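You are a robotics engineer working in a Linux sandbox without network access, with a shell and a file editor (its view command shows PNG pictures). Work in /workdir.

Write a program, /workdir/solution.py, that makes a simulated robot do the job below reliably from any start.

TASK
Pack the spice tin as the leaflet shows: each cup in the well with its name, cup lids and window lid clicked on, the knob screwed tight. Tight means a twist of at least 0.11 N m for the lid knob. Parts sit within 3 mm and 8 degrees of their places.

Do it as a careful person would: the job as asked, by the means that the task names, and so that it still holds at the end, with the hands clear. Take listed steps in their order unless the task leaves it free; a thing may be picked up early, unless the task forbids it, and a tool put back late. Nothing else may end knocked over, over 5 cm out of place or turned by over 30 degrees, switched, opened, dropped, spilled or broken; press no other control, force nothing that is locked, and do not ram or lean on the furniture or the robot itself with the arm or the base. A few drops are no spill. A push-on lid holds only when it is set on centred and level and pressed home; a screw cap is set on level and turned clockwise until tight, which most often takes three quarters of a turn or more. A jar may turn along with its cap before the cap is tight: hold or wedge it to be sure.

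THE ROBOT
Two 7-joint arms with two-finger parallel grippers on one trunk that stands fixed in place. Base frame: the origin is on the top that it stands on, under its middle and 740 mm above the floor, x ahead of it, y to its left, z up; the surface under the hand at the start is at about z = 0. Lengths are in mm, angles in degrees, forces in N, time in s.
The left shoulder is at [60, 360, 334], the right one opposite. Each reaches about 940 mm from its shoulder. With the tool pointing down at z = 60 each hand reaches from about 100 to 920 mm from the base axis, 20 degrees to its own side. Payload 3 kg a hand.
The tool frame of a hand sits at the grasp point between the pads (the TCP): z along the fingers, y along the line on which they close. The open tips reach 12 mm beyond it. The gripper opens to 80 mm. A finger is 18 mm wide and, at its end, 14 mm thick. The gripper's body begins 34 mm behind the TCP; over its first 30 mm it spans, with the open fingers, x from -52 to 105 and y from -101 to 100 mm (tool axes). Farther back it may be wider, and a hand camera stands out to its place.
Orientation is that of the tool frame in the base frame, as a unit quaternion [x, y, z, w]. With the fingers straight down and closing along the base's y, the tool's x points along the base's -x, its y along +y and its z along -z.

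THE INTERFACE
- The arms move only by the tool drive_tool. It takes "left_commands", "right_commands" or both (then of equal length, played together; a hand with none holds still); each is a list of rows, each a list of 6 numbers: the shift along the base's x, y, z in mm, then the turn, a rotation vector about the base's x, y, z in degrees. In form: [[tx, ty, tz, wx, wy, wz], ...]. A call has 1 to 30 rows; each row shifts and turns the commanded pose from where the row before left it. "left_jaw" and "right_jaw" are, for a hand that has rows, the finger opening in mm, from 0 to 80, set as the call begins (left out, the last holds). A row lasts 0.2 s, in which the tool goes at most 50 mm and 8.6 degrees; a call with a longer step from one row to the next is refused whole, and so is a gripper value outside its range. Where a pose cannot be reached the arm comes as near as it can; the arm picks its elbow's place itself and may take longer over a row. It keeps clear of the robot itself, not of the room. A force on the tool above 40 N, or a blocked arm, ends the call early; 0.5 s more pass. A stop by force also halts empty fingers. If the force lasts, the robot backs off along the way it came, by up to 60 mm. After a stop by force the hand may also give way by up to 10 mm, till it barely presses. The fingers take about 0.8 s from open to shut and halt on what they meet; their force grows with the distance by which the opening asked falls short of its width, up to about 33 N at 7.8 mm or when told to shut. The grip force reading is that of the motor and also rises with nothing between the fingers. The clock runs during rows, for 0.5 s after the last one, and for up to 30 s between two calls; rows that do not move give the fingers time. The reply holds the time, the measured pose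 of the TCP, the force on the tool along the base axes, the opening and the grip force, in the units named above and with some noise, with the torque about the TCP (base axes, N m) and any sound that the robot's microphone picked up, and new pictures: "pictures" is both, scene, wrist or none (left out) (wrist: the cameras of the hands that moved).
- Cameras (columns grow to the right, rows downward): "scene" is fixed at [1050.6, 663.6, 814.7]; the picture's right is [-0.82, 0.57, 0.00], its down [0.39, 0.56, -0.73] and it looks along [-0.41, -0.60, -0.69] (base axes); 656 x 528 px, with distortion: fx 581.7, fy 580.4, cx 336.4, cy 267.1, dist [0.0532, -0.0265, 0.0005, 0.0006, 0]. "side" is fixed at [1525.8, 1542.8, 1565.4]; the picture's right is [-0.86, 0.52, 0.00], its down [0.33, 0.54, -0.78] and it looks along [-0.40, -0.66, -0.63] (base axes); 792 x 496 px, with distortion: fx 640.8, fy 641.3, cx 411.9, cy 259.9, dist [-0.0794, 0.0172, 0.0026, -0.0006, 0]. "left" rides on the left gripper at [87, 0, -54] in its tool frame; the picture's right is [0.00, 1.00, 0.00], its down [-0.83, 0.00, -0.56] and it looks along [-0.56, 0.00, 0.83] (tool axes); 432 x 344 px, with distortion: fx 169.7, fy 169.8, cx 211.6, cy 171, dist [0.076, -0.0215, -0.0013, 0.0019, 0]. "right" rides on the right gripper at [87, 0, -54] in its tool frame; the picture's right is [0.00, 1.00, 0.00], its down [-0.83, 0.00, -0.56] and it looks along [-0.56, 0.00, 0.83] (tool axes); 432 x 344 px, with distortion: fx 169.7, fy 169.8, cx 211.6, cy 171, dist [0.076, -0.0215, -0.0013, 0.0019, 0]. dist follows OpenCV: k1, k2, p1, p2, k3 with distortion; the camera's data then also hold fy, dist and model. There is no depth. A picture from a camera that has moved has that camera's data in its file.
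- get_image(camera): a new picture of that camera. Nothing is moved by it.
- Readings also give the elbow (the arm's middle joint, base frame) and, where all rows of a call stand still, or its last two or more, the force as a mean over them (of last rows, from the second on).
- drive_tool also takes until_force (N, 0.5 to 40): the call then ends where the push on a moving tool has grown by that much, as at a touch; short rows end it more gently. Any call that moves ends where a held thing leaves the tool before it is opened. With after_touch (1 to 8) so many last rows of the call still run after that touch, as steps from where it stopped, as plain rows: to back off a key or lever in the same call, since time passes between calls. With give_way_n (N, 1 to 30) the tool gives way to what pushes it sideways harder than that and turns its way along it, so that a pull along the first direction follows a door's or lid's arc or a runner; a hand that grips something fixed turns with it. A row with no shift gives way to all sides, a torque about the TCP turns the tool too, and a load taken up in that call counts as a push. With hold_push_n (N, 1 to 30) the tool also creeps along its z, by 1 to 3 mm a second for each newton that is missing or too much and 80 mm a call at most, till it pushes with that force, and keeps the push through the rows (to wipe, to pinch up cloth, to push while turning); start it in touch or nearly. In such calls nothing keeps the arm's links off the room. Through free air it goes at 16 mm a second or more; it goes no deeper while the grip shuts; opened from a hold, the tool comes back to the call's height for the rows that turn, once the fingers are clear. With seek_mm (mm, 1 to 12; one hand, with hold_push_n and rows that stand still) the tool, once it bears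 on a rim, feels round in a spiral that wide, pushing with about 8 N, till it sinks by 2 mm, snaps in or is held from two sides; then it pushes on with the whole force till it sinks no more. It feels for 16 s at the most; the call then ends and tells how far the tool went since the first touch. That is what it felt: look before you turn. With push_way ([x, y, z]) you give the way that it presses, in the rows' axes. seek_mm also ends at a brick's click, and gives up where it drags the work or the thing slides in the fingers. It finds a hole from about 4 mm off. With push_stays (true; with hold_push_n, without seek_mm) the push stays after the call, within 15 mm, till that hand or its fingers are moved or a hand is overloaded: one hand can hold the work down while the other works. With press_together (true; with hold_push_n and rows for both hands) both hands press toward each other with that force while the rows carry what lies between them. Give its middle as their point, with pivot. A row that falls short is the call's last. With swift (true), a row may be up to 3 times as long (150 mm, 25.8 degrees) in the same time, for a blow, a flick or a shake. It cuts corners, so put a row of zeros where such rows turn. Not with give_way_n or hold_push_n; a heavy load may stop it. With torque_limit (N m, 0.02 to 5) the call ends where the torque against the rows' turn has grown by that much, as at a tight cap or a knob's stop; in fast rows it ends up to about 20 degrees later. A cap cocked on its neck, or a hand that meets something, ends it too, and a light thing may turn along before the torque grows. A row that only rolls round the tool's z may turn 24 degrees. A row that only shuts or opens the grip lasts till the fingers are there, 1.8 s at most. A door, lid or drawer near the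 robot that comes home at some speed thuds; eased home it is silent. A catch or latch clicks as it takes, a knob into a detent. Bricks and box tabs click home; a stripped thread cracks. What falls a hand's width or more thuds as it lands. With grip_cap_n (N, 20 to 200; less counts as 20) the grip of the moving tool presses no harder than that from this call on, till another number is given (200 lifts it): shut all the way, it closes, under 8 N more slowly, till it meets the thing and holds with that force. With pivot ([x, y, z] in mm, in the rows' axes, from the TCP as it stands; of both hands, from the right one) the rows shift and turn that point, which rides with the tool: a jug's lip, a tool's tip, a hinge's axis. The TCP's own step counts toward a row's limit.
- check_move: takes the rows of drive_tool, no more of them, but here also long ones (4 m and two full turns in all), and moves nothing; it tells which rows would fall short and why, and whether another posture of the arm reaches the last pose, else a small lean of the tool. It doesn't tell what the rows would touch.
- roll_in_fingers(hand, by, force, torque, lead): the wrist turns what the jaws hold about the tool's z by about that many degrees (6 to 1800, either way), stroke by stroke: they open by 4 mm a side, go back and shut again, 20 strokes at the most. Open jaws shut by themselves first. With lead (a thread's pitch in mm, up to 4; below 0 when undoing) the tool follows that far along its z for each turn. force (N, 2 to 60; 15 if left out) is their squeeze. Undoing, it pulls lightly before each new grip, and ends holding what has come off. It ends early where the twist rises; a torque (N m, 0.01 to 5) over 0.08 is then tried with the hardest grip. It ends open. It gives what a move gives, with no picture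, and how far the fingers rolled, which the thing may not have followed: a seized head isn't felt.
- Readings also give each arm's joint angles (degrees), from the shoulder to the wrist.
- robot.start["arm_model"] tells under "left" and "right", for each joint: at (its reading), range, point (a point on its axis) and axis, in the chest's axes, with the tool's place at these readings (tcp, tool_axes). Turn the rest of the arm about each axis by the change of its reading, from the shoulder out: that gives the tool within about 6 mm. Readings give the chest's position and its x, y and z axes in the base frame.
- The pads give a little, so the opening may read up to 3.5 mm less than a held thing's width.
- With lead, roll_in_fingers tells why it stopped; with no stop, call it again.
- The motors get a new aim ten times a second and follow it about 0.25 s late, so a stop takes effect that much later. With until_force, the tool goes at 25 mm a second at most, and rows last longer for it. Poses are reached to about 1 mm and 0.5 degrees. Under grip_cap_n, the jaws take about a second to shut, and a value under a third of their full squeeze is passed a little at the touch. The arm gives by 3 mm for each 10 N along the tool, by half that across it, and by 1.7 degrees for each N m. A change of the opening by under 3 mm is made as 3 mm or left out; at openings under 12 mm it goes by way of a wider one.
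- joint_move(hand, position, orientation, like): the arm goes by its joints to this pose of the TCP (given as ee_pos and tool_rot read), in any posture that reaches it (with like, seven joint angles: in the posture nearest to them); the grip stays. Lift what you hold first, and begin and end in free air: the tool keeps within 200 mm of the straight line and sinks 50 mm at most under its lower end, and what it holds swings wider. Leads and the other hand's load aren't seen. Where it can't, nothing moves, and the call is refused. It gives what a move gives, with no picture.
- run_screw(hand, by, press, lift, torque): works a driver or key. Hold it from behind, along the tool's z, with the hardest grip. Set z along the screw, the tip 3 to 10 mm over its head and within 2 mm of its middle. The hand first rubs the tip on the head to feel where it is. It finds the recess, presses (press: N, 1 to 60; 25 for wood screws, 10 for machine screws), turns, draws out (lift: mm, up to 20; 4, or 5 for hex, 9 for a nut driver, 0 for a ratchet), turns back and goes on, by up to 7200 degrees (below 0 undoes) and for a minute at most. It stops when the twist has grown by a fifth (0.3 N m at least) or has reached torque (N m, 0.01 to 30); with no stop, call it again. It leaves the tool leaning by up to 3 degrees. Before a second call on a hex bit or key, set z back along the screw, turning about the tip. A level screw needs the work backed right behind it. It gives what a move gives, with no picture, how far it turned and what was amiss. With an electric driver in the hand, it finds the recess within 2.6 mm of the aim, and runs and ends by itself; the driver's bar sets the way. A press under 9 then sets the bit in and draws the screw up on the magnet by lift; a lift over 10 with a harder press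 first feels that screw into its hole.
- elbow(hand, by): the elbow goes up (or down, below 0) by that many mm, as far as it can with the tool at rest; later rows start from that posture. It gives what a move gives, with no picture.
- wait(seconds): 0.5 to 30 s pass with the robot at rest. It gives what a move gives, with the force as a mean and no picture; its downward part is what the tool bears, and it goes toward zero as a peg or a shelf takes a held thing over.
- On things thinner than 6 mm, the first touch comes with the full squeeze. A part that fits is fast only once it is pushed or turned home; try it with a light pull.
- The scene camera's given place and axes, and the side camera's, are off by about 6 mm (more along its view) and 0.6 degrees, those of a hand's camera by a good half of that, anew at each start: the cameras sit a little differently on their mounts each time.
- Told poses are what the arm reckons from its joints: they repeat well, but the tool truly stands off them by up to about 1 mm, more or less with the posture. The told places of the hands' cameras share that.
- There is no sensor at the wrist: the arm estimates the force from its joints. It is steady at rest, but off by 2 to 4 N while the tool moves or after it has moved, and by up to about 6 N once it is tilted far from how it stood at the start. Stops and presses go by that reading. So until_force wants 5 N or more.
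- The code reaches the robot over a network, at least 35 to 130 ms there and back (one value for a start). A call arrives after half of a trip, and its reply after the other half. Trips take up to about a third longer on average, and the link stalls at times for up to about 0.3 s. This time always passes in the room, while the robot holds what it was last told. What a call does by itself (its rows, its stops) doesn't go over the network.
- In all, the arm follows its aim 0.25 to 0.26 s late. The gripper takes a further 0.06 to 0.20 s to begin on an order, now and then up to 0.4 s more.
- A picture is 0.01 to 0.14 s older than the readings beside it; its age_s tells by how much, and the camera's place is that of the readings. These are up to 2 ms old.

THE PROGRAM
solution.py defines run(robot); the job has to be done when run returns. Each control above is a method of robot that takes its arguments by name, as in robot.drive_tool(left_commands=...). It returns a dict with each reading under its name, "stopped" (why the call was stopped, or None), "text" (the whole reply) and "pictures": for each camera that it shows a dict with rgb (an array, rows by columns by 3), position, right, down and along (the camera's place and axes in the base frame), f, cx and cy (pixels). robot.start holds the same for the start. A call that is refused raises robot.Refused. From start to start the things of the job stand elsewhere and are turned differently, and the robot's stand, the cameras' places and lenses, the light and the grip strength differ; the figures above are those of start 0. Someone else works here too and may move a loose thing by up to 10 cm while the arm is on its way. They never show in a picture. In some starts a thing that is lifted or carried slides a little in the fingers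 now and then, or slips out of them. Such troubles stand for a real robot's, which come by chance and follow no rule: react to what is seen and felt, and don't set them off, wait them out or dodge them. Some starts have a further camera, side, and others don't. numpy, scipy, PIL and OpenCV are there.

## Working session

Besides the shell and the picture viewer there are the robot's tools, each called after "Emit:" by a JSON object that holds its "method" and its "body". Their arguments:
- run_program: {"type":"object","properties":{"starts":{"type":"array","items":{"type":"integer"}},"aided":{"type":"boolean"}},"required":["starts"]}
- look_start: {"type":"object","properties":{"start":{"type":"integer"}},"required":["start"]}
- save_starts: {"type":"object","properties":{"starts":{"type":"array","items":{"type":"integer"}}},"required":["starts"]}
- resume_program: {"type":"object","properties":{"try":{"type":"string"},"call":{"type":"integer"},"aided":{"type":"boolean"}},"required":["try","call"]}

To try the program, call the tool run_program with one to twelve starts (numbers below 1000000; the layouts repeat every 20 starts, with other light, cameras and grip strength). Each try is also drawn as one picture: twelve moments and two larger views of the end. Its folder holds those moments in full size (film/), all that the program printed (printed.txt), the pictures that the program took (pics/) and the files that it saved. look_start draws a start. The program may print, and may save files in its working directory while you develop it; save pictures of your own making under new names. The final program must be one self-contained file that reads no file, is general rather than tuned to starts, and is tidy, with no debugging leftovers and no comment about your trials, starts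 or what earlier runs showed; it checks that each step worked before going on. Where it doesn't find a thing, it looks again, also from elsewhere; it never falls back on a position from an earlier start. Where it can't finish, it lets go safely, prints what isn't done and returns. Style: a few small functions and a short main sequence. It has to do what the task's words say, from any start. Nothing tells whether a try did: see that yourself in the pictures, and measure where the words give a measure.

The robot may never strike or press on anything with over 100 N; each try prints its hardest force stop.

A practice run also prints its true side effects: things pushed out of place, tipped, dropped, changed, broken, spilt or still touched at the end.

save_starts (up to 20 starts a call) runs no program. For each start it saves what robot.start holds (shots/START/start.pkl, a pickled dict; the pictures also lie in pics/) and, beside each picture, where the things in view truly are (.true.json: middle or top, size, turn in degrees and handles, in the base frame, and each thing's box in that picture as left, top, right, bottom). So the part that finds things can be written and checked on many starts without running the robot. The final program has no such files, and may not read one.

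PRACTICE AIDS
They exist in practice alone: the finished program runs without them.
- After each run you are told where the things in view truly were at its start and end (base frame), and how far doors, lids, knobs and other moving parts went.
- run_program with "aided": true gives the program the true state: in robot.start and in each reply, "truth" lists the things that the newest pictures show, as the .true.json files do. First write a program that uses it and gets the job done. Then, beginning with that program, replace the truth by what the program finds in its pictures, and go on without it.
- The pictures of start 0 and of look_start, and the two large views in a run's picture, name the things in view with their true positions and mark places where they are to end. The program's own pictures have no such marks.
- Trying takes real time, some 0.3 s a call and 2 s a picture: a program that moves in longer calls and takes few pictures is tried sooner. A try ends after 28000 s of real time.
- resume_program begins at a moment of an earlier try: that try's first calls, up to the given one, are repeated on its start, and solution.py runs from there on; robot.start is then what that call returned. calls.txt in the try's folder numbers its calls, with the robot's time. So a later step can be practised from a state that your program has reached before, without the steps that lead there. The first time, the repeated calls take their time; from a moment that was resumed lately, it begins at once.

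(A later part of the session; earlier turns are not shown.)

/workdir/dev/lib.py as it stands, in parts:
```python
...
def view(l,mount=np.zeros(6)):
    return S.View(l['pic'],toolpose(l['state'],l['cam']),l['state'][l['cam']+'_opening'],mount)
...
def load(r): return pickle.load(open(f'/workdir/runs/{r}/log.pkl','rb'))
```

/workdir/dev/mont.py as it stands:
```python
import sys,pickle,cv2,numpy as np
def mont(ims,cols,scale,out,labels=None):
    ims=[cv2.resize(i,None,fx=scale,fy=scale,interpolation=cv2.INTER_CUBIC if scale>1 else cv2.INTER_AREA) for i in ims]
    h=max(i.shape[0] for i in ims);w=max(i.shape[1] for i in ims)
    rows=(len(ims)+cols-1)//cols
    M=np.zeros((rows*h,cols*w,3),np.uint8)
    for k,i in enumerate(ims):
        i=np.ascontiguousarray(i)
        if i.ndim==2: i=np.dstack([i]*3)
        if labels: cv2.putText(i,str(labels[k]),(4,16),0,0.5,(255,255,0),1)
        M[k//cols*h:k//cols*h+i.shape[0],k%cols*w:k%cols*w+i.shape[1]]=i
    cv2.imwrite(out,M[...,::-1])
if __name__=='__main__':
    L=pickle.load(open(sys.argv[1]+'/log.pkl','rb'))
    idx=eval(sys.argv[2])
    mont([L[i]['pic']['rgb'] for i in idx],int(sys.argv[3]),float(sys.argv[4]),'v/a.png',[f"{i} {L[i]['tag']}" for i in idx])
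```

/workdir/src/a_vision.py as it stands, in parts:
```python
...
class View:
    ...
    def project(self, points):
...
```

```bash
cd /workdir && cat > dev/crop.py <<'EOF'
# crop.py run size scale i,x,y,z ...
from lib import *
L=load(sys.argv[1]); size=int(sys.argv[2]); sc=float(sys.argv[3]); ims=[]
for a in sys.argv[4:]:
    i,x,y,z=map(float,a.split(',')); j=int(i)
    v=view(L[j],L[j]['mount']); c=v.project(np.array([x,y,z]))
    ims.append(cv2.resize(cv2.getRectSubPix(np.clip(v.rgb*1.2,0,255).astype(np.uint8),(size,size),tuple(map(float,c))),None,fx=sc,fy=sc,interpolation=cv2.INTER_CUBIC))
n=min(len(ims),4)
while len(ims)%n: ims.append(0*ims[0])
cv2.imwrite('/workdir/dev/m1.png',cv2.cvtColor(np.vstack([np.hstack(ims[i:i+n]) for i in range(0,len(ims),n)]),cv2.COLOR_RGB2BGR))
EOF
python3 dev/crop.py 040_start46 110 3.2 41,700,-178,20 42,700,-178,20 43,701,-183,25 44,701,-183,25 45,701,-183,25 47,701,-183,25 48,701,-183,25 49,701,-183,25; cp dev/m1.png dev/m2.png; grep -n "scoop" -A0 runs/040_start50/trace.txt | cut -c1-200 | sed -n 3,40p; sed -n '/fetch first scoop/,/fetch second/p' runs/040_start50/trace.txt | cut -c1-150
```

```text
4:[47 p20 90s] survey [('cup lid', array([362., 255.]), 0.95), ('cup lid', array([531., 412.]), 0.94), ('cup lid', array([303., 388.]), 0.9), ('inner lid', array([ 479., -346.]), 0.86), ('turmeric', a
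--
209:[553 p93 811s]  fetch first scoop right yaw 82 plain False [657.5  17.1] [(array([656.9,  18. ]), 0.85)]
--
211:[558 p94 818s]   take scoop [657.8  22.1  17. ] short 0.4 [657.6  22.4  17.4]
--
213:[564 p95 831s]  fetch first scoop left yaw -114 plain False [657.1  17.6] [(array([657.4,  16.8]), 0.84)]
--
215:[569 p96 837s]   take scoop [659.5  32.   14.5] short -0.2 [659.7  31.8  14.3]
--
218:[578 p97 850s]  fetch first scoop left yaw -95 plain True [680.   71.2] [(array([681.4,  68.4]), 0.81)]
--
220:[586 p98 859s]   take scoop [681.8  73.   14.5] short 0.2 [681.2  72.5  14.7]
--
227:[605 p101 885s]   inspect first scoop [ 0.8  0.9 -0. ] rise 1.2 turn -0.6 0.83
228:[608 p102 893s]  fetch second scoop right yaw -15 plain False [ 658.8 -133.4] [(array([ 658.3, -132.6]), 0.72)]
--
230:[616 p103 902s]   take scoop [ 658.9 -133.1   17. ] short -0.3 [ 659.5 -133.3   16.7]
--
233:[620 p103 914s] SLIP scoop [ 702.8 -229.4   32.8] 
234:[623 p104 918s] FELL [('spice scoop', [708.0, -211.0, 9.0], 90, [-3.0, 20.0])] tin [504.3 -88.2]
235:[625 p105 921s]  fetch second scoop right yaw 83 plain True [ 709.4 -211.3] [(array([ 707.2, -211. ]), 0.76)]
--
237:[631 p107 929s]  fetch second scoop right yaw 79 plain True [ 707.2 -211. ] [(array([ 708.2, -210.8]), 0.74)]
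--
239:[637 p109 936s]  fetch second scoop right yaw 83 plain True [ 708.2 -210.8] [(array([ 707.4, -210.9]), 0.74)]
--
241:[643 p111 944s]  fetch second scoop right yaw 80 plain True [ 707.4 -210.9] [(array([ 708.3, -211.2]), 0.74)]
--
243:[649 p113 951s]  fetch second scoop right yaw 82 plain True [ 708.3 -211.2] [(array([ 707.1, -211. ]), 0.76)]
--
245:[655 p115 959s]  fetch second scoop right yaw 80 plain True [ 707.1 -211. ] [(array([ 708.3, -211.1]), 0.72)]
--
247:[661 p117 966s]  fetch second scoop right yaw 84 plain True [ 708.3 -211.1] [(array([ 707.2, -211.2]), 0.75)]
--
249:[667 p119 974s]  fetch second scoop right yaw 80 plain True [ 707.2 -211.2] [(array([ 708.5, -211.7]), 0.72)]
--
251:[673 p121 982s]  fetch second scoop right yaw 82 plain True [ 708.5 -211.7] [(array([ 707.4, -210.8]), 0.76)]
[553 p93 811s]  fetch first scoop right yaw 82 plain False [657.5  17.1] [(array([656.9,  18. ]), 0.85)]
[556 p94 815s]   second [ 0.2 -0.4] 0.4 0.91
[558 p94 818s]   take scoop [657.8  22.1  17. ] short 0.4 [657.6  22.4  17.4]
[559 p94 819s]   width 16.8
[564 p95 831s]  fetch first scoop left yaw -114 plain False [657.1  17.6] [(array([657.4,  16.8]), 0.84)]
[567 p96 835s]   second [0.  0.3] -0.2 0.87
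[569 p96 837s]   take scoop [659.5  32.   14.5] short -0.2 [659.7  31.8  14.3]
[570 p96 839s]   width 11.0
[570 p96 839s]   aside [681.3  86.   14.3]
[578 p97 850s]  fetch first scoop left yaw -95 plain True [680.   71.2] [(array([681.4,  68.4]), 0.81)]
[581 p98 854s]   second [0.  0.1] 1.3 0.93
[586 p98 859s]   take scoop [681.8  73.   14.5] short 0.2 [681.2  72.5  14.7]
[587 p98 860s]   width 11.0
[592 p99 868s]   hold [-0.8  0.   0.3] tilt 0.4 0.64
[592 p99 868s]   track [504.3 -88.2] 86.8 0.8 first 0.79 0.0
[592 p99 868s]   base [ 0.1 -0.1] 0.83
[598 p99 875s]   entry [-0.1  0.2  8.8]
[599 p99 878s]   set [553.4 -88.3  76.7] gap -0.4 [553.8 -88.2  76.3] 0.2 
[605 p101 885s]   inspect first scoop [ 0.8  0.9 -0. ] rise 1.2 turn -0.6 0.83
[608 p102 893s]  fetch second scoop right yaw -15 plain False [ 658.8 -133.4] [(array([ 658.3, -132.6]), 0.72)]
```

View /workdir/dev/m2.png

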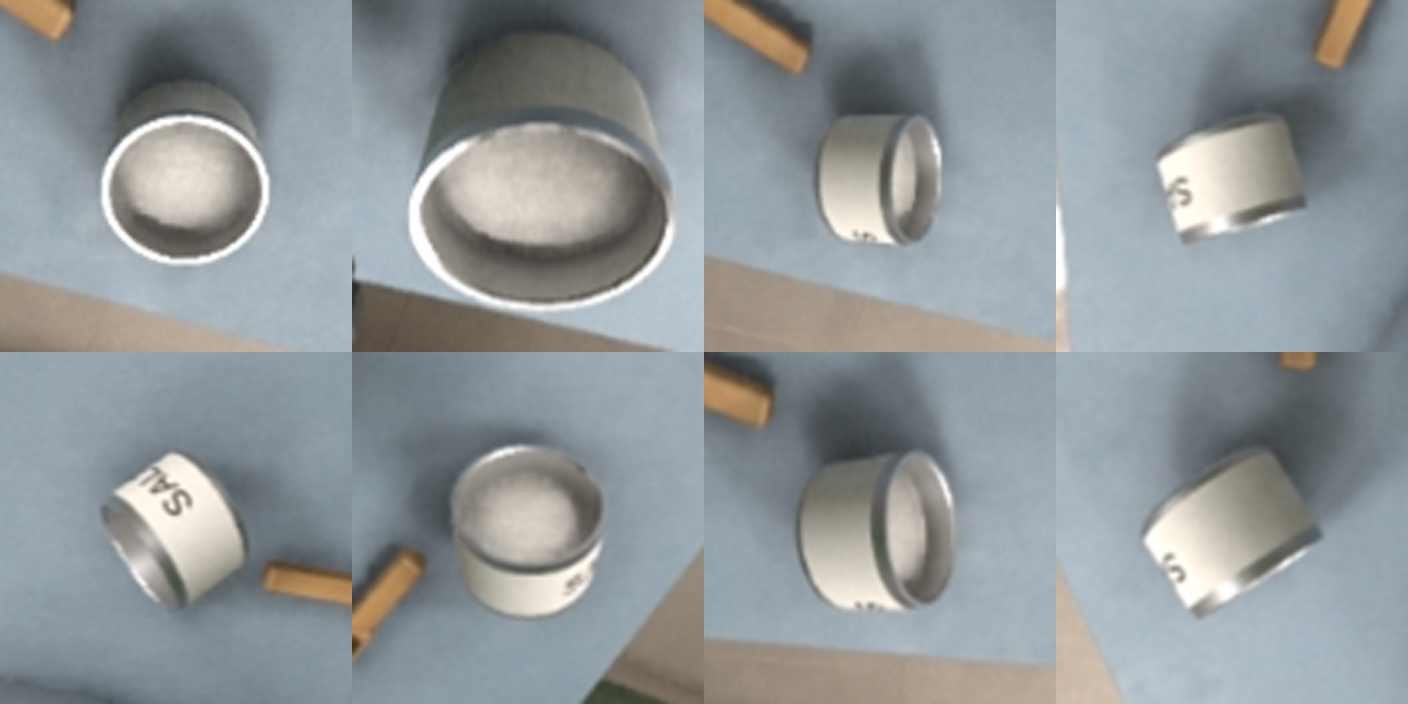

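```bash
cd /workdir && python3 dev/crop.py 040_start50 120 3 102,658,-133,8 104,708,-211,9 105,708,-211,9 106,708,-211,9 127,457,-82,70 128,457,-82,70 129,457,-82,70 130,457,-82,70; sed -n '/fetch second scoop/,/fetch window/p' runs/040_start50/trace.txt | cut -c1-150 | sed -n '1,10p;24,50p'
```

```text
[608 p102 893s]  fetch second scoop right yaw -15 plain False [ 658.8 -133.4] [(array([ 658.3, -132.6]), 0.72)]
[611 p103 897s]   second [ 0.6 -0.5] 0.1 0.65
[616 p103 902s]   take scoop [ 658.9 -133.1   17. ] short -0.3 [ 659.5 -133.3   16.7]
[617 p103 903s]   width 75.1
[617 p103 903s]   aside [ 700.6 -228.8   16.7]
[620 p103 914s] SLIP scoop [ 702.8 -229.4   32.8] 
[623 p104 918s] FELL [('spice scoop', [708.0, -211.0, 9.0], 90, [-3.0, 20.0])] tin [504.3 -88.2]
[625 p105 921s]  fetch second scoop right yaw 83 plain True [ 709.4 -211.3] [(array([ 707.2, -211. ]), 0.76)]
[628 p106 926s]   second [-1.  -0.8] 1.5 0.28
[631 p107 929s]  fetch second scoop right yaw 79 plain True [ 707.2 -211. ] [(array([ 708.2, -210.8]), 0.74)]
[673 p121 982s]  fetch second scoop right yaw 82 plain True [ 708.5 -211.7] [(array([ 707.4, -210.8]), 0.76)]
[676 p122 986s]   second [-1.   0.6] 1.6 0.31
[679 p123 990s]  fetch second scoop right yaw 54 plain False [ 707.4 -210.8] [(array([ 710.1, -211.1]), 0.69)]
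[681 p124 995s]  fetch second scoop right yaw -84 plain False [ 710.1 -211.1] [(array([ 708.5, -214.2]), 0.72)]
[684 p125 999s]   second [0.4 3. ] 0.3 0.48
[686 p125 1002s]   take scoop [ 710.8 -196.3   14.5] short 0.3 [ 711.2 -195.9   14.8]
[687 p125 1003s]   width 11.9
[687 p125 1003s]   aside [ 695.9 -213.8   14.8]
[694 p126 1019s]  fetch second scoop right yaw -255 plain True [ 700.  -228.8] [(array([ 700.5, -228.6]), 0.72)]
[697 p127 1023s]   second [ 0.5 -1. ] 1.0 0.51
[701 p127 1027s]   take scoop [ 699.6 -225.4   14.5] short 0.0 [ 699.9 -224.9   14.5]
[702 p127 1028s]   width 12.2
[707 p128 1038s]   hold [ 1.4  0.  -0.1] tilt 0.3 0.51
[707 p128 1038s]   track [504.  -87.5] 86.7 0.77 first 0.77 0.0
[707 p128 1038s]   base [-0. -0.] 0.8
[713 p128 1045s]   entry [ 0.5 -0.2  8.6]
[714 p128 1047s]   set [457.6 -78.6  76.5] gap 1.0 [458.1 -79.1  77.5] 1.2 
[720 p130 1054s]   inspect second scoop [2.2 0.5 0.4] rise 1.8 turn 2.3 0.64
[723 p131 1060s]  fetch window lid left yaw -40 plain True [520.4 161.1] [(array([520.2, 162. ]), 0.77)]
```

View /workdir/dev/m1.png

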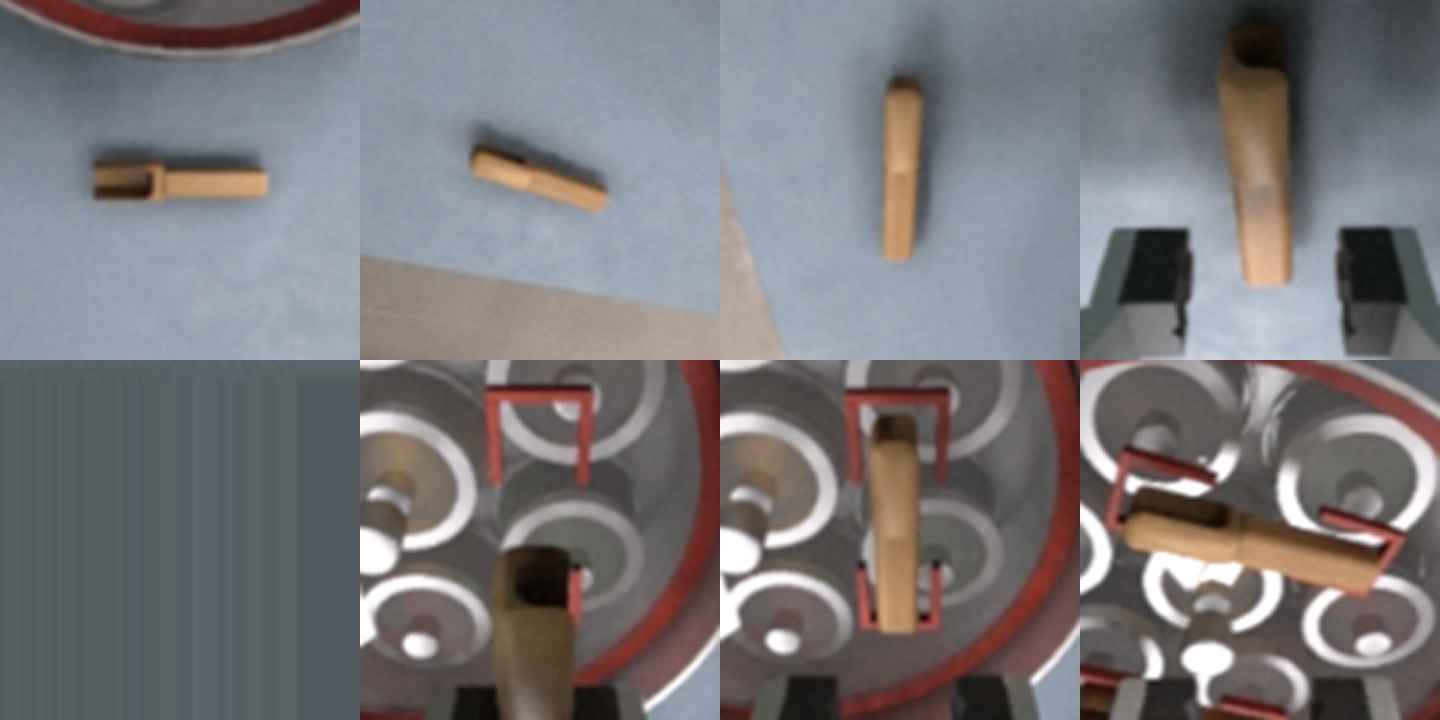

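```bash
cd /workdir && ls && wc -l src/*.py && cat build.sh && cat src/a_vision.py
```

```text
__pycache__
build.sh
dev
pics
runs
shots
solution.py
src
start0
v
  356 src/a_vision.py
   94 src/b_tin.py
  230 src/c_parts.py
  166 src/d_arm.py
  205 src/e_bench.py
  520 src/f_steps.py
 1571 total
#!/bin/sh
# dev build: ./build.sh ; final build: ./build.sh final
cd /workdir
if [ "$1" = final ]; then cat src/*.py | grep -v '#DBG' > solution.py; else cat src/*.py dev/wrap.py > solution.py; fi
python3 -m py_compile solution.py && wc -l solution.py
"""Packs the spice tin: cups, cup lids, inner lid, scoops, window lid, knob.

Lengths are in mm, angles in degrees, forces in N. A pose is a 4 x 4 matrix in the base frame; a part's
origin is the middle of its underside.
"""
from dataclasses import dataclass
from functools import cached_property
from itertools import product

import cv2
import numpy as np
from scipy.optimize import least_squares
from scipy.spatial.transform import Rotation


class Trouble(Exception):
    """A step did not work."""


class OutOfReach(Trouble):
    """An arm did not get to a pose."""


class Astray(Trouble):
    """A part has left the fingers and is not known to sit where it should."""

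    def __init__(self, arm, thing):
        super().__init__(f"the {thing.kind.name} has gone astray")
        self.arm, self.thing = arm, thing


# ---------------------------------------------------------------- geometry

def pose(position, yaw=0.0):
    matrix = np.eye(4)
    matrix[:3, :3] = Rotation.from_euler("z", yaw, degrees=True).as_matrix()
    matrix[:len(position), 3] = position
    return matrix


def nudged(matrix, change):
    """The pose shifted by change[:3] and turned about its origin by change[3:], in base axes."""
    result = matrix.copy()
    result[:3, 3] += change[:3]
    if len(change) > 3:
        result[:3, :3] = Rotation.from_rotvec(change[3:6], degrees=True).as_matrix() @ matrix[:3, :3]
    return result


def raised(matrix, z):
    return nudged(matrix, [0, 0, z - matrix[2, 3]])


def carry(matrix, points):
    return points @ matrix[:3, :3].T + matrix[:3, 3]


def heading(vector):
    return np.degrees(np.arctan2(vector[1], vector[0]))


def yaw_of(matrix):
    return heading(matrix[:, 0])


def tilt_of(matrix):
    return np.degrees(np.arccos(min(1.0, abs(matrix[2, 2]))))


def along(yaw):
    return np.array([np.cos(np.radians(yaw)), np.sin(np.radians(yaw))])


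def wrap(angle, period=360):
    return (angle + period / 2) % period - period / 2


def apart(a, b):
    """The level distance between two poses."""
    return np.linalg.norm(a[:2, 3] - b[:2, 3])


# ---------------------------------------------------------------- outlines
# An outline has one row a point: x, y, z, the level normal that leads off the material, from which side
# it is seen (a top edge from behind, a foot from in front, a mark from any), and how it looks (any edge,
# a thin bright line, or the border of wood).

TOP, MARK, FOOT = -1, 0, 1
EDGE, BRIGHT, WOOD = 0, 1, 2


def circle(radius, z, sort=TOP, look=EDGE, middle=(0, 0)):
    """A round edge; a negative radius is the edge of a hole."""
    count = int(np.clip(3 * abs(radius), 36, 200))
    out = along(np.arange(count) * 360 / count).T
    return np.c_[out * abs(radius) + middle, np.full(count, z), out * np.sign(radius),
                 np.tile([sort, look], (count, 1))]


def line(start, end, z, sort=TOP, look=EDGE, spacing=1.5):
    """A straight edge with the material on its left."""
    way = np.subtract(end, start, dtype=float)
    count = max(3, int(np.linalg.norm(way) / spacing))
    points = start + way * ((np.arange(count) + 0.5) / count)[:, None]
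    normal = np.array([way[1], -way[0]]) / np.linalg.norm(way)
    return np.c_[points, np.tile([z, *normal, sort, look], (count, 1))]


def mirrored(outline, axis):
    twin = outline.copy()
    twin[:, [axis, axis + 3]] *= -1
    return np.vstack([outline, twin])


def moved(outline, where):
    return np.c_[carry(where, outline[:, :3]), outline[:, 3:5] @ where[:2, :2].T, outline[:, 5:]]


def drum(where, radius, height):
    """Points round an upright cylinder at a pose."""
    return carry(where, np.vstack([circle(radius, 0), circle(radius, height)])[:, :3])


# ---------------------------------------------------------------- pictures

class View:
    """A picture of a hand's camera, with the camera's place corrected by the error of its mount."""

    def __init__(self, picture, tool, opening, mount):
        self.picture, self.tool = picture, tool
        self.lens = np.array([picture["f"], picture["fy"]])
        self.middle = np.array([picture["cx"], picture["cy"]])
        self.remount(mount)
        self.rgb = picture["rgb"].astype(np.float32)
        smooth = cv2.GaussianBlur(self.rgb, (0, 0), 0.7)
        self.slopes = [cv2.Sobel(smooth, -1, 1 - axis, axis, scale=1 / 8) for axis in (0, 1)]
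        self.grey, self.yellow = smooth.mean(2), -tint(cv2.GaussianBlur(self.rgb, (0, 0), 1.2))[..., 1]
        self.grain = 1.5 * np.percentile(np.linalg.norm(self.slopes[0], axis=2), 40) + 0.3
        self.free = np.zeros(self.rgb.shape[:2], np.uint8)
        self.free[3:-40, 3:-3] = 1
        for side in (-1, 1):
            for depth, thick, half in (((13.5, -10), 15.5, 10.5), ((-8, -30), 32, 13)):
                corners = [(x, side * (opening / 2 + y), z) for x in (-half, half) for y in (-1, thick) for z in depth]
                self.hide(carry(tool, np.array(corners)))

    def remount(self, mount):
        told = Rotation.from_matrix(np.array([self.picture[axis] for axis in ("right", "down", "along")]).T)
        self.eye = self.picture["position"] + told.apply(mount[:3])
        self.axes = (told * Rotation.from_rotvec(mount[3:], degrees=True)).as_matrix()
        return self

    def hide(self, points):
        """Leaves out the part of the picture that the body around these points covers."""
        points = points[(points - self.eye) @ self.axes[:, 2] > 15]
        if len(points):
            cv2.fillConvexPoly(self.free, cv2.convexHull(self.project(points).round().astype(np.int32)), 0)

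    def project(self, points):
        seen = (points - self.eye) @ self.axes
        x, y = (seen[..., axis] / np.maximum(seen[..., 2], 1.0) for axis in (0, 1))
        k1, k2, p1, p2, k3 = self.picture["dist"]
        r2 = np.minimum(x * x + y * y, 3.2)
        gain = 1 + r2 * (k1 + r2 * (k2 + r2 * k3))
        bent = [x * gain + 2 * p1 * x * y + p2 * (r2 + 2 * x * x), y * gain + p1 * (r2 + 2 * y * y) + 2 * p2 * x * y]
        return np.clip(np.stack(bent, -1) * self.lens + self.middle, -9000, 9000)

    def shows(self, points):
        return sample(self.free, self.project(points)) > 0

    def colours(self, points):
        return sample(self.rgb, self.project(points))

    def crossing(self, points, z):
        """Where the lines of sight to the points pass the height z."""
        share = (z - points[..., 2:]) / (self.eye[2] - points[..., 2:])
        return (points + share * (self.eye - points))[..., :2]

    def ground(self, z, step):
        """A level grid at height z over the part of the table that the picture shows well."""
        height = self.eye[2] - z
        middle = self.eye[:2] + 0.7 * height * self.axes[:2, 2]
        ticks = np.arange(-1.3 * height - 20, 1.3 * height + 20, step)
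        x, y = np.meshgrid(middle[0] + ticks, middle[1] + ticks)
        return np.dstack([x, y, np.full_like(x, z)])

    @cached_property
    def table_distance(self):
        """For each pixel, how far it lies outside the bluish table top and the things amid it."""
        colour = tint(cv2.GaussianBlur(self.rgb, (0, 0), 2))
        blueness = colour[..., 1] - 0.5 * colour[..., 0]
        table = (blueness > np.percentile(blueness[self.free > 0], 75) - 0.14) & (self.free > 0)
        table = cv2.morphologyEx(table.astype(np.uint8), cv2.MORPH_OPEN, np.ones((5, 5)))
        borders = cv2.findContours(table, cv2.RETR_EXTERNAL, cv2.CHAIN_APPROX_SIMPLE)[0]
        table = cv2.drawContours(0 * table, [border for border in borders if cv2.contourArea(border) > 2000], -1, 1, -1)
        table = cv2.morphologyEx(table, cv2.MORPH_CLOSE, np.ones((15, 15)))
        return cv2.distanceTransform(1 - table, cv2.DIST_L2, 3)

    def off_table(self, points):
        """Zero where the table is seen behind a point, so that nothing tall stands there; else up to 60."""
        return np.where(self.shows(points), np.minimum(sample(self.table_distance, self.project(points)), 60), 60)

    @cached_property
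    def edge_ways(self):
        """For each pixel, the way that the edges near it run, as the cosine and sine of twice their angle."""
        du, dv = self.slopes
        weight = self.free / ((du * du + dv * dv).sum(2) + (3 * self.grain) ** 2)
        return cv2.GaussianBlur(np.dstack([(dv * dv - du * du).sum(2), -2 * (du * dv).sum(2)]) * weight[..., None], (0, 0), 1.2)

    def edginess(self, outline, places, axes):
        """For many poses at once, a rough measure of how well an outline runs along the picture's edges."""
        def turned(vectors):
            return (axes @ vectors.T).transpose(0, 2, 1).astype(np.float32)

        points, normals = turned(outline[:, :3]) + places[:, None], turned(outline[:, 3:6] * [1, 1, 0])
        pixels = self.project(points)
        run = self.project(points + turned(np.cross([0, 0, 1], outline[:, 3:6]))) - pixels
        angle = 2 * np.arctan2(run[..., 1], run[..., 0])
        seen = ((self.eye - points) * normals).sum(-1) * outline[:, 5] >= 0
        way = np.vstack([sample(self.edge_ways, part) for part in np.array_split(pixels, 4)])
        return ((way[..., 0] * np.cos(angle) + way[..., 1] * np.sin(angle)) * seen).sum(1) / seen.sum(1)

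    def slant(self, point):
        return np.linalg.norm(point[:2] - self.eye[:2]) / (self.eye[2] - point[2])


def sample(image, pixels):
    grid = np.atleast_2d(pixels).astype(np.float32)
    grid = grid.reshape(-1, grid.shape[-2], 2)
    return cv2.remap(image, grid, None, cv2.INTER_LINEAR).reshape(pixels.shape[:-1] + image.shape[2:])


def find_rings(view, radii, z, least=0.4, step=1.5):
    """The places, each with its score, where the picture shows concentric level circles of these radii."""
    grid = view.ground(z, step)
    shown = cv2.erode(view.shows(grid).astype(np.float32), np.ones((3, 3)))
    pixels = view.project(grid)
    pixels_x, pixels_y = np.gradient(pixels, axis=1), np.gradient(pixels, axis=0)
    du, dv = (sample(slope, pixels) for slope in view.slopes)
    gx, gy = (du * way[..., :1] + dv * way[..., 1:] for way in (pixels_x, pixels_y))
    sharp = (du * du + dv * dv).sum(2)
    weight = shown * sharp / (sharp + (2 * view.grain) ** 2) / ((gx * gx + gy * gy).sum(2) + 1e-6)
    ticks = np.arange(-int(max(radii) / step) - 3, int(max(radii) / step) + 4) * step
    x, y = np.meshgrid(ticks, ticks)
    band = sum(np.exp(-((np.hypot(x, y) - radius) / step) ** 2) / radius for radius in radii)
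    band, angle = band / band.sum(), 2 * np.arctan2(y, x)

    def swept(field, kernel):
        return cv2.filter2D(field.astype(np.float32), -1, kernel.astype(np.float32), borderType=cv2.BORDER_CONSTANT)

    score = swept((gx * gx - gy * gy).sum(2) * weight, band * np.cos(angle))
    score += swept(2 * (gx * gy).sum(2) * weight, band * np.sin(angle))
    score /= np.maximum(swept(shown, band), 0.8 if max(radii) < 50 else 0.45)
    peaks = (score > least) & (score == cv2.dilate(score, np.ones((17, 17))))
    return sorted(zip(score[peaks], map(tuple, grid[peaks][:, :2])), reverse=True)


def find_edges(view, points, normals, looks, reach):
    """For each outline point: the edge or line nearest to it in the picture, its direction, and if there is one."""
    pixels = view.project(points)
    run, out = (view.project(points + way) - pixels for way in (np.cross([0, 0, 0.2], normals), normals))
    across = np.c_[run[:, 1], -run[:, 0]] / (np.linalg.norm(run, axis=1)[:, None] + 1e-9)
    across *= np.where((out * across).sum(1) < 0, -1, 1)[:, None]
    spread = np.maximum(reach * (out * across).sum(1), 0.8)
    ticks = np.linspace(-2.5, 2.5, 41)
    probes = pixels[:, None] + across[:, None] * (spread[:, None] * ticks)[..., None]

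    def profile(image, shift=0.0):
        return sample(image, probes + shift * across[:, None])

    (du, dv), nu, nv = map(profile, view.slopes), across[:, None, :1], across[:, None, 1:]
    step = np.sqrt(np.maximum(((du * nu + dv * nv) ** 2 - (du * nv - dv * nu) ** 2).sum(2), 0))
    inner, middle, outer = (profile(view.grey, shift) for shift in (-2.5, 0, 2.5))
    ridge = (middle - (inner + outer) / 2) * (middle > np.maximum(inner, outer))
    strength = cv2.GaussianBlur(np.where(looks[:, None] == BRIGHT, ridge, step), (7, 1), 1.2)
    inner, outer = (profile(view.yellow, shift) for shift in (-3, 3))
    likely = (strength > 1.7 * view.grain) & ((looks[:, None] != WOOD) | (inner > np.maximum(outer + 0.08, 0.2)))
    likely &= (strength >= np.roll(strength, 1, 1)) & (strength > np.roll(strength, -1, 1))
    merit = (likely * np.sqrt(strength) * np.exp(-ticks ** 2 / 2))[:, 1:-1]
    rows, best = np.arange(len(points)), merit.argmax(1) + 1
    before, peak, after = (strength[rows, best + offset] for offset in (-1, 0, 1))
    fine = np.clip((before - after) / (2 * (before - 2 * peak + after) - 1e-9), -0.5, 0.5)
    return pixels + across * (spread * (ticks[best] + fine / 8))[:, None], across, merit.max(1) > 0


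def in_sight(view, outline, where):
    """The points of an outline at a pose that this view shows as clean edges."""
    points, normals = carry(where, outline[:, :3]), outline[:, 3:5] @ where[:3, :2].T
    toward = view.eye - points
    facing = (toward * normals).sum(1) / np.abs(toward @ where[:3, 2])
    keep = view.shows(points) & (facing * outline[:, 5] > -0.04)
    return outline[keep], points[keep], normals[keep]


def adjust(scene, spreads, reaches):
    """Finds the changes for which the outlines of scene(changes) lie on the edges of their pictures.

    scene gives a list of (view, outline, pose); spreads say how large each change may well be.
    Returns the changes and the share of the outlines' points that met an edge.
    """
    spreads, change, quality = np.array(spreads, float), np.zeros(len(spreads)), 0.0
    for reach in reaches:
        marks, count = [], 0
        for view, outline, where in scene(change):
            least = len(outline) / 4
            outline, points, normals = in_sight(view, outline, where)
            count += max(len(points), least)
            pixels, across, found = find_edges(view, points, normals, outline[:, 6], reach) if len(points) else [points] * 3
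            marks.append([values[found] for values in (outline[:, :3], pixels, across)] if len(points) else None)
        if sum(len(mark[0]) for mark in marks if mark) < 12:
            return change, 0.0

        def misses(scaled):
            return np.concatenate([((view.project(carry(where, mark[0])) - mark[1]) * mark[2]).sum(1)
                                   for (view, _, where), mark in zip(scene(scaled * spreads), marks) if mark])

        def robust(scaled):
            miss, soft = misses(scaled), max(0.35, 0.5 * reach)
            return np.r_[np.sign(miss) * soft * np.sqrt(np.log1p((miss / soft) ** 2)), 0.7 * scaled]

        scaled = least_squares(robust, change / spreads, method="lm", xtol=1e-4, ftol=1e-4).x
        change, quality = scaled * spreads, (np.abs(misses(scaled)) < 0.8).sum() / count
    return change, quality


def fit(views, outline, guess, spreads=(5, 5, 0, 0, 0, 0), reaches=(2, 1.2, 0.8, 0.8)):
    """The pose near guess at which the outline lies on the pictures' edges, and how well it does.

    spreads say how far it may well be shifted along its own axes and turned about them.
    """
    loose = np.nonzero(spreads)[0]

    def changed(change):
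        full = np.zeros(6)
        full[loose] = change
        return guess @ nudged(np.eye(4), full)

    change, quality = adjust(lambda change: [(view, outline, changed(change)) for view in views],
                             np.take(spreads, loose), reaches)
    return changed(change), quality


def around(guess, shift):
    return [guess] + [guess @ pose(shift * along(way)) for way in (0, 90, 180, 270)]


def best_fit(views, outlines, guesses, *how):
    """The best fit of any of the outlines from any of the guesses; a later one must be clearly better."""
    fits = [fit(views, outline, guess, *how) for guess in guesses for outline in outlines]
    most = max(quality for _, quality in fits)
    return next(result for result in fits if result[1] > most - 0.04)


def tint(rgb):
    """Red and blue against green, and a fifth of the brightness, as logarithms."""
    logs = np.log(rgb + 4.0) - np.log(132)
    return np.stack([logs[..., 0] - logs[..., 1], logs[..., 2] - logs[..., 1], logs.mean(-1) / 5], -1)
```

```bash
cd /workdir && cat src/b_tin.py
```

```text
# ---------------------------------------------------------------- the tin

SPICES = {"turmeric": (0.29, -1.10, -0.08), "chilli": (0.87, -0.18, -0.18), "mint": (-0.21, -0.52, -0.14),
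          "cumin": (0.30, -0.36, -0.14), "salt": (0.02, -0.03, 0.04), "mustard": (0.07, -0.05, -0.24),
          "rock salt": (0.33, -0.05, -0.08)}
WELLS = dict(zip(SPICES, [np.zeros(2)] + [66 * along(60 * place) for place in range(6)]))
TIN_RADIUS, TIN_RIM, TIN_LEDGE, TIN_FLOOR, WELL_TOP = 107.0, 82.0, 58.0, 4.0, 12.0
TIN_OUTLINE = circle(105.2, TIN_RIM, MARK, BRIGHT)


def well_pose(tin, name, z=TIN_FLOOR):
    return tin @ pose([*WELLS[name], z])


def seen_inside(view, tin, outline):
    """The part of an outline in the tin that its wall does not hide."""
    passing = view.crossing(carry(tin, outline[:, :3]), TIN_RIM)
    return outline[np.linalg.norm(passing - tin[:2, 3], axis=1) < TIN_RADIUS - 4]


def label_outline(view, tin, filled=()):
    """The edges of the labels, but for what the wells' rings and the cups hide."""
    labels = np.vstack([circle(24.8, TIN_FLOOR, MARK, EDGE, middle) for middle in WELLS.values()])
    points = carry(tin, labels[:, :3])

    def off_wells(z, names):
        return np.array([np.linalg.norm(view.crossing(points, z) - well_pose(tin, name)[:2, 3], axis=1)
                         for name in names]).reshape(-1, len(points)).min(0, initial=99)

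    clear = (off_wells(WELL_TOP + 1, SPICES) < 26.5) & (off_wells(20, filled) > 28) & (off_wells(40, filled) > 28)
    return seen_inside(view, tin, labels[clear])


def find_open_tin(view, filled=(), step=2.0):
    """The pose at which the colours of the labels, or of the cups on them, are seen best, or None."""
    grid, margin = view.ground(TIN_FLOOR, step), 34
    ticks = np.arange(-13, 14) * step
    disc = (np.hypot(*np.meshgrid(ticks, ticks)) < 24).astype(np.float32)
    likeness = {}
    for name, colour in SPICES.items():
        points = grid + [0, 0, 30 * (name in filled)]
        miss = np.linalg.norm(tint(view.colours(points)) - colour, axis=-1)
        alike = (np.exp(-(miss / 0.25) ** 2) * view.shows(points)).astype(np.float32)
        likeness[name] = np.pad(cv2.filter2D(alike, -1, disc / disc.sum()), margin)
    size, best = len(grid), (1.8, None)
    for yaw in range(0, 360, 3):
        match = 0
        for name in SPICES:
            column, row = np.round(well_pose(pose([0, 0], yaw), name)[:2, 3] / step).astype(int) + margin
            match = match + likeness[name][row:row + size, column:column + size]
        if match.max() > best[0]:
            best = match.max(), pose(grid.reshape(-1, 3)[match.argmax(), :2], yaw)
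    return best[1]


def sight_labels(view):
    """The pose of the empty tin as a camera with an unknown error sees it, or None."""
    tin = find_open_tin(view)
    if tin is None:
        return None
    ray = (view.eye - tin[:3, 3]) / view.eye[2]
    guesses = [nudged(tin, ray * rise) for rise in (0, -4.5, 4.5, -9, 9)]
    tin, quality = best_fit([view], [label_outline(view, tin)], guesses, (5, 5, 4, 0, 0, 4), (2, 1.5, 1, 1))
    return tin if quality > 0.7 else None


def calibrate(views):
    """The error of a camera's mount and the tin's pose, from views of the empty tin from several sides."""
    middles = np.array([[*middle, TIN_FLOOR] for middle in WELLS.values()])
    sightings = [(view, tin, view.project(carry(tin, middles)))
                 for view in views if (tin := sight_labels(view)) is not None]
    if len(sightings) < 3:
        raise Trouble("the tin's labels were not seen from enough sides")
    first = pose(sightings[0][1][:2, 3], yaw_of(sightings[0][1]))
    spreads = np.array([4, 4, 4, 0.4, 0.4, 0.4, 20, 20, 5])

    def tin_at(values):
        return nudged(first, [values[6], values[7], 0, 0, 0, values[8]])

    def misses(values):
        return np.concatenate([(view.remount(values[:6]).project(carry(tin_at(values), middles)) - pixels).ravel()
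                               for view, _, pixels in sightings] + [values / spreads])

    rough = least_squares(misses, np.zeros(9), loss="soft_l1").x
    labels = [label_outline(view.remount(rough[:6]), tin_at(rough)) for view, _, _ in sightings]
    change, quality = adjust(lambda change: [(view.remount((rough + change)[:6]), outline, tin_at(rough + change))
                                             for (view, _, _), outline in zip(sightings, labels)],
                             spreads, (1.5, 1, 0.8, 0.8))
    if quality < 0.6:
        raise Trouble("the views of the tin do not agree")
    trace('calibrated', (rough + change)[:6], quality, len(sightings))  #DBG
    return (rough + change)[:6], tin_at(rough + change)
```

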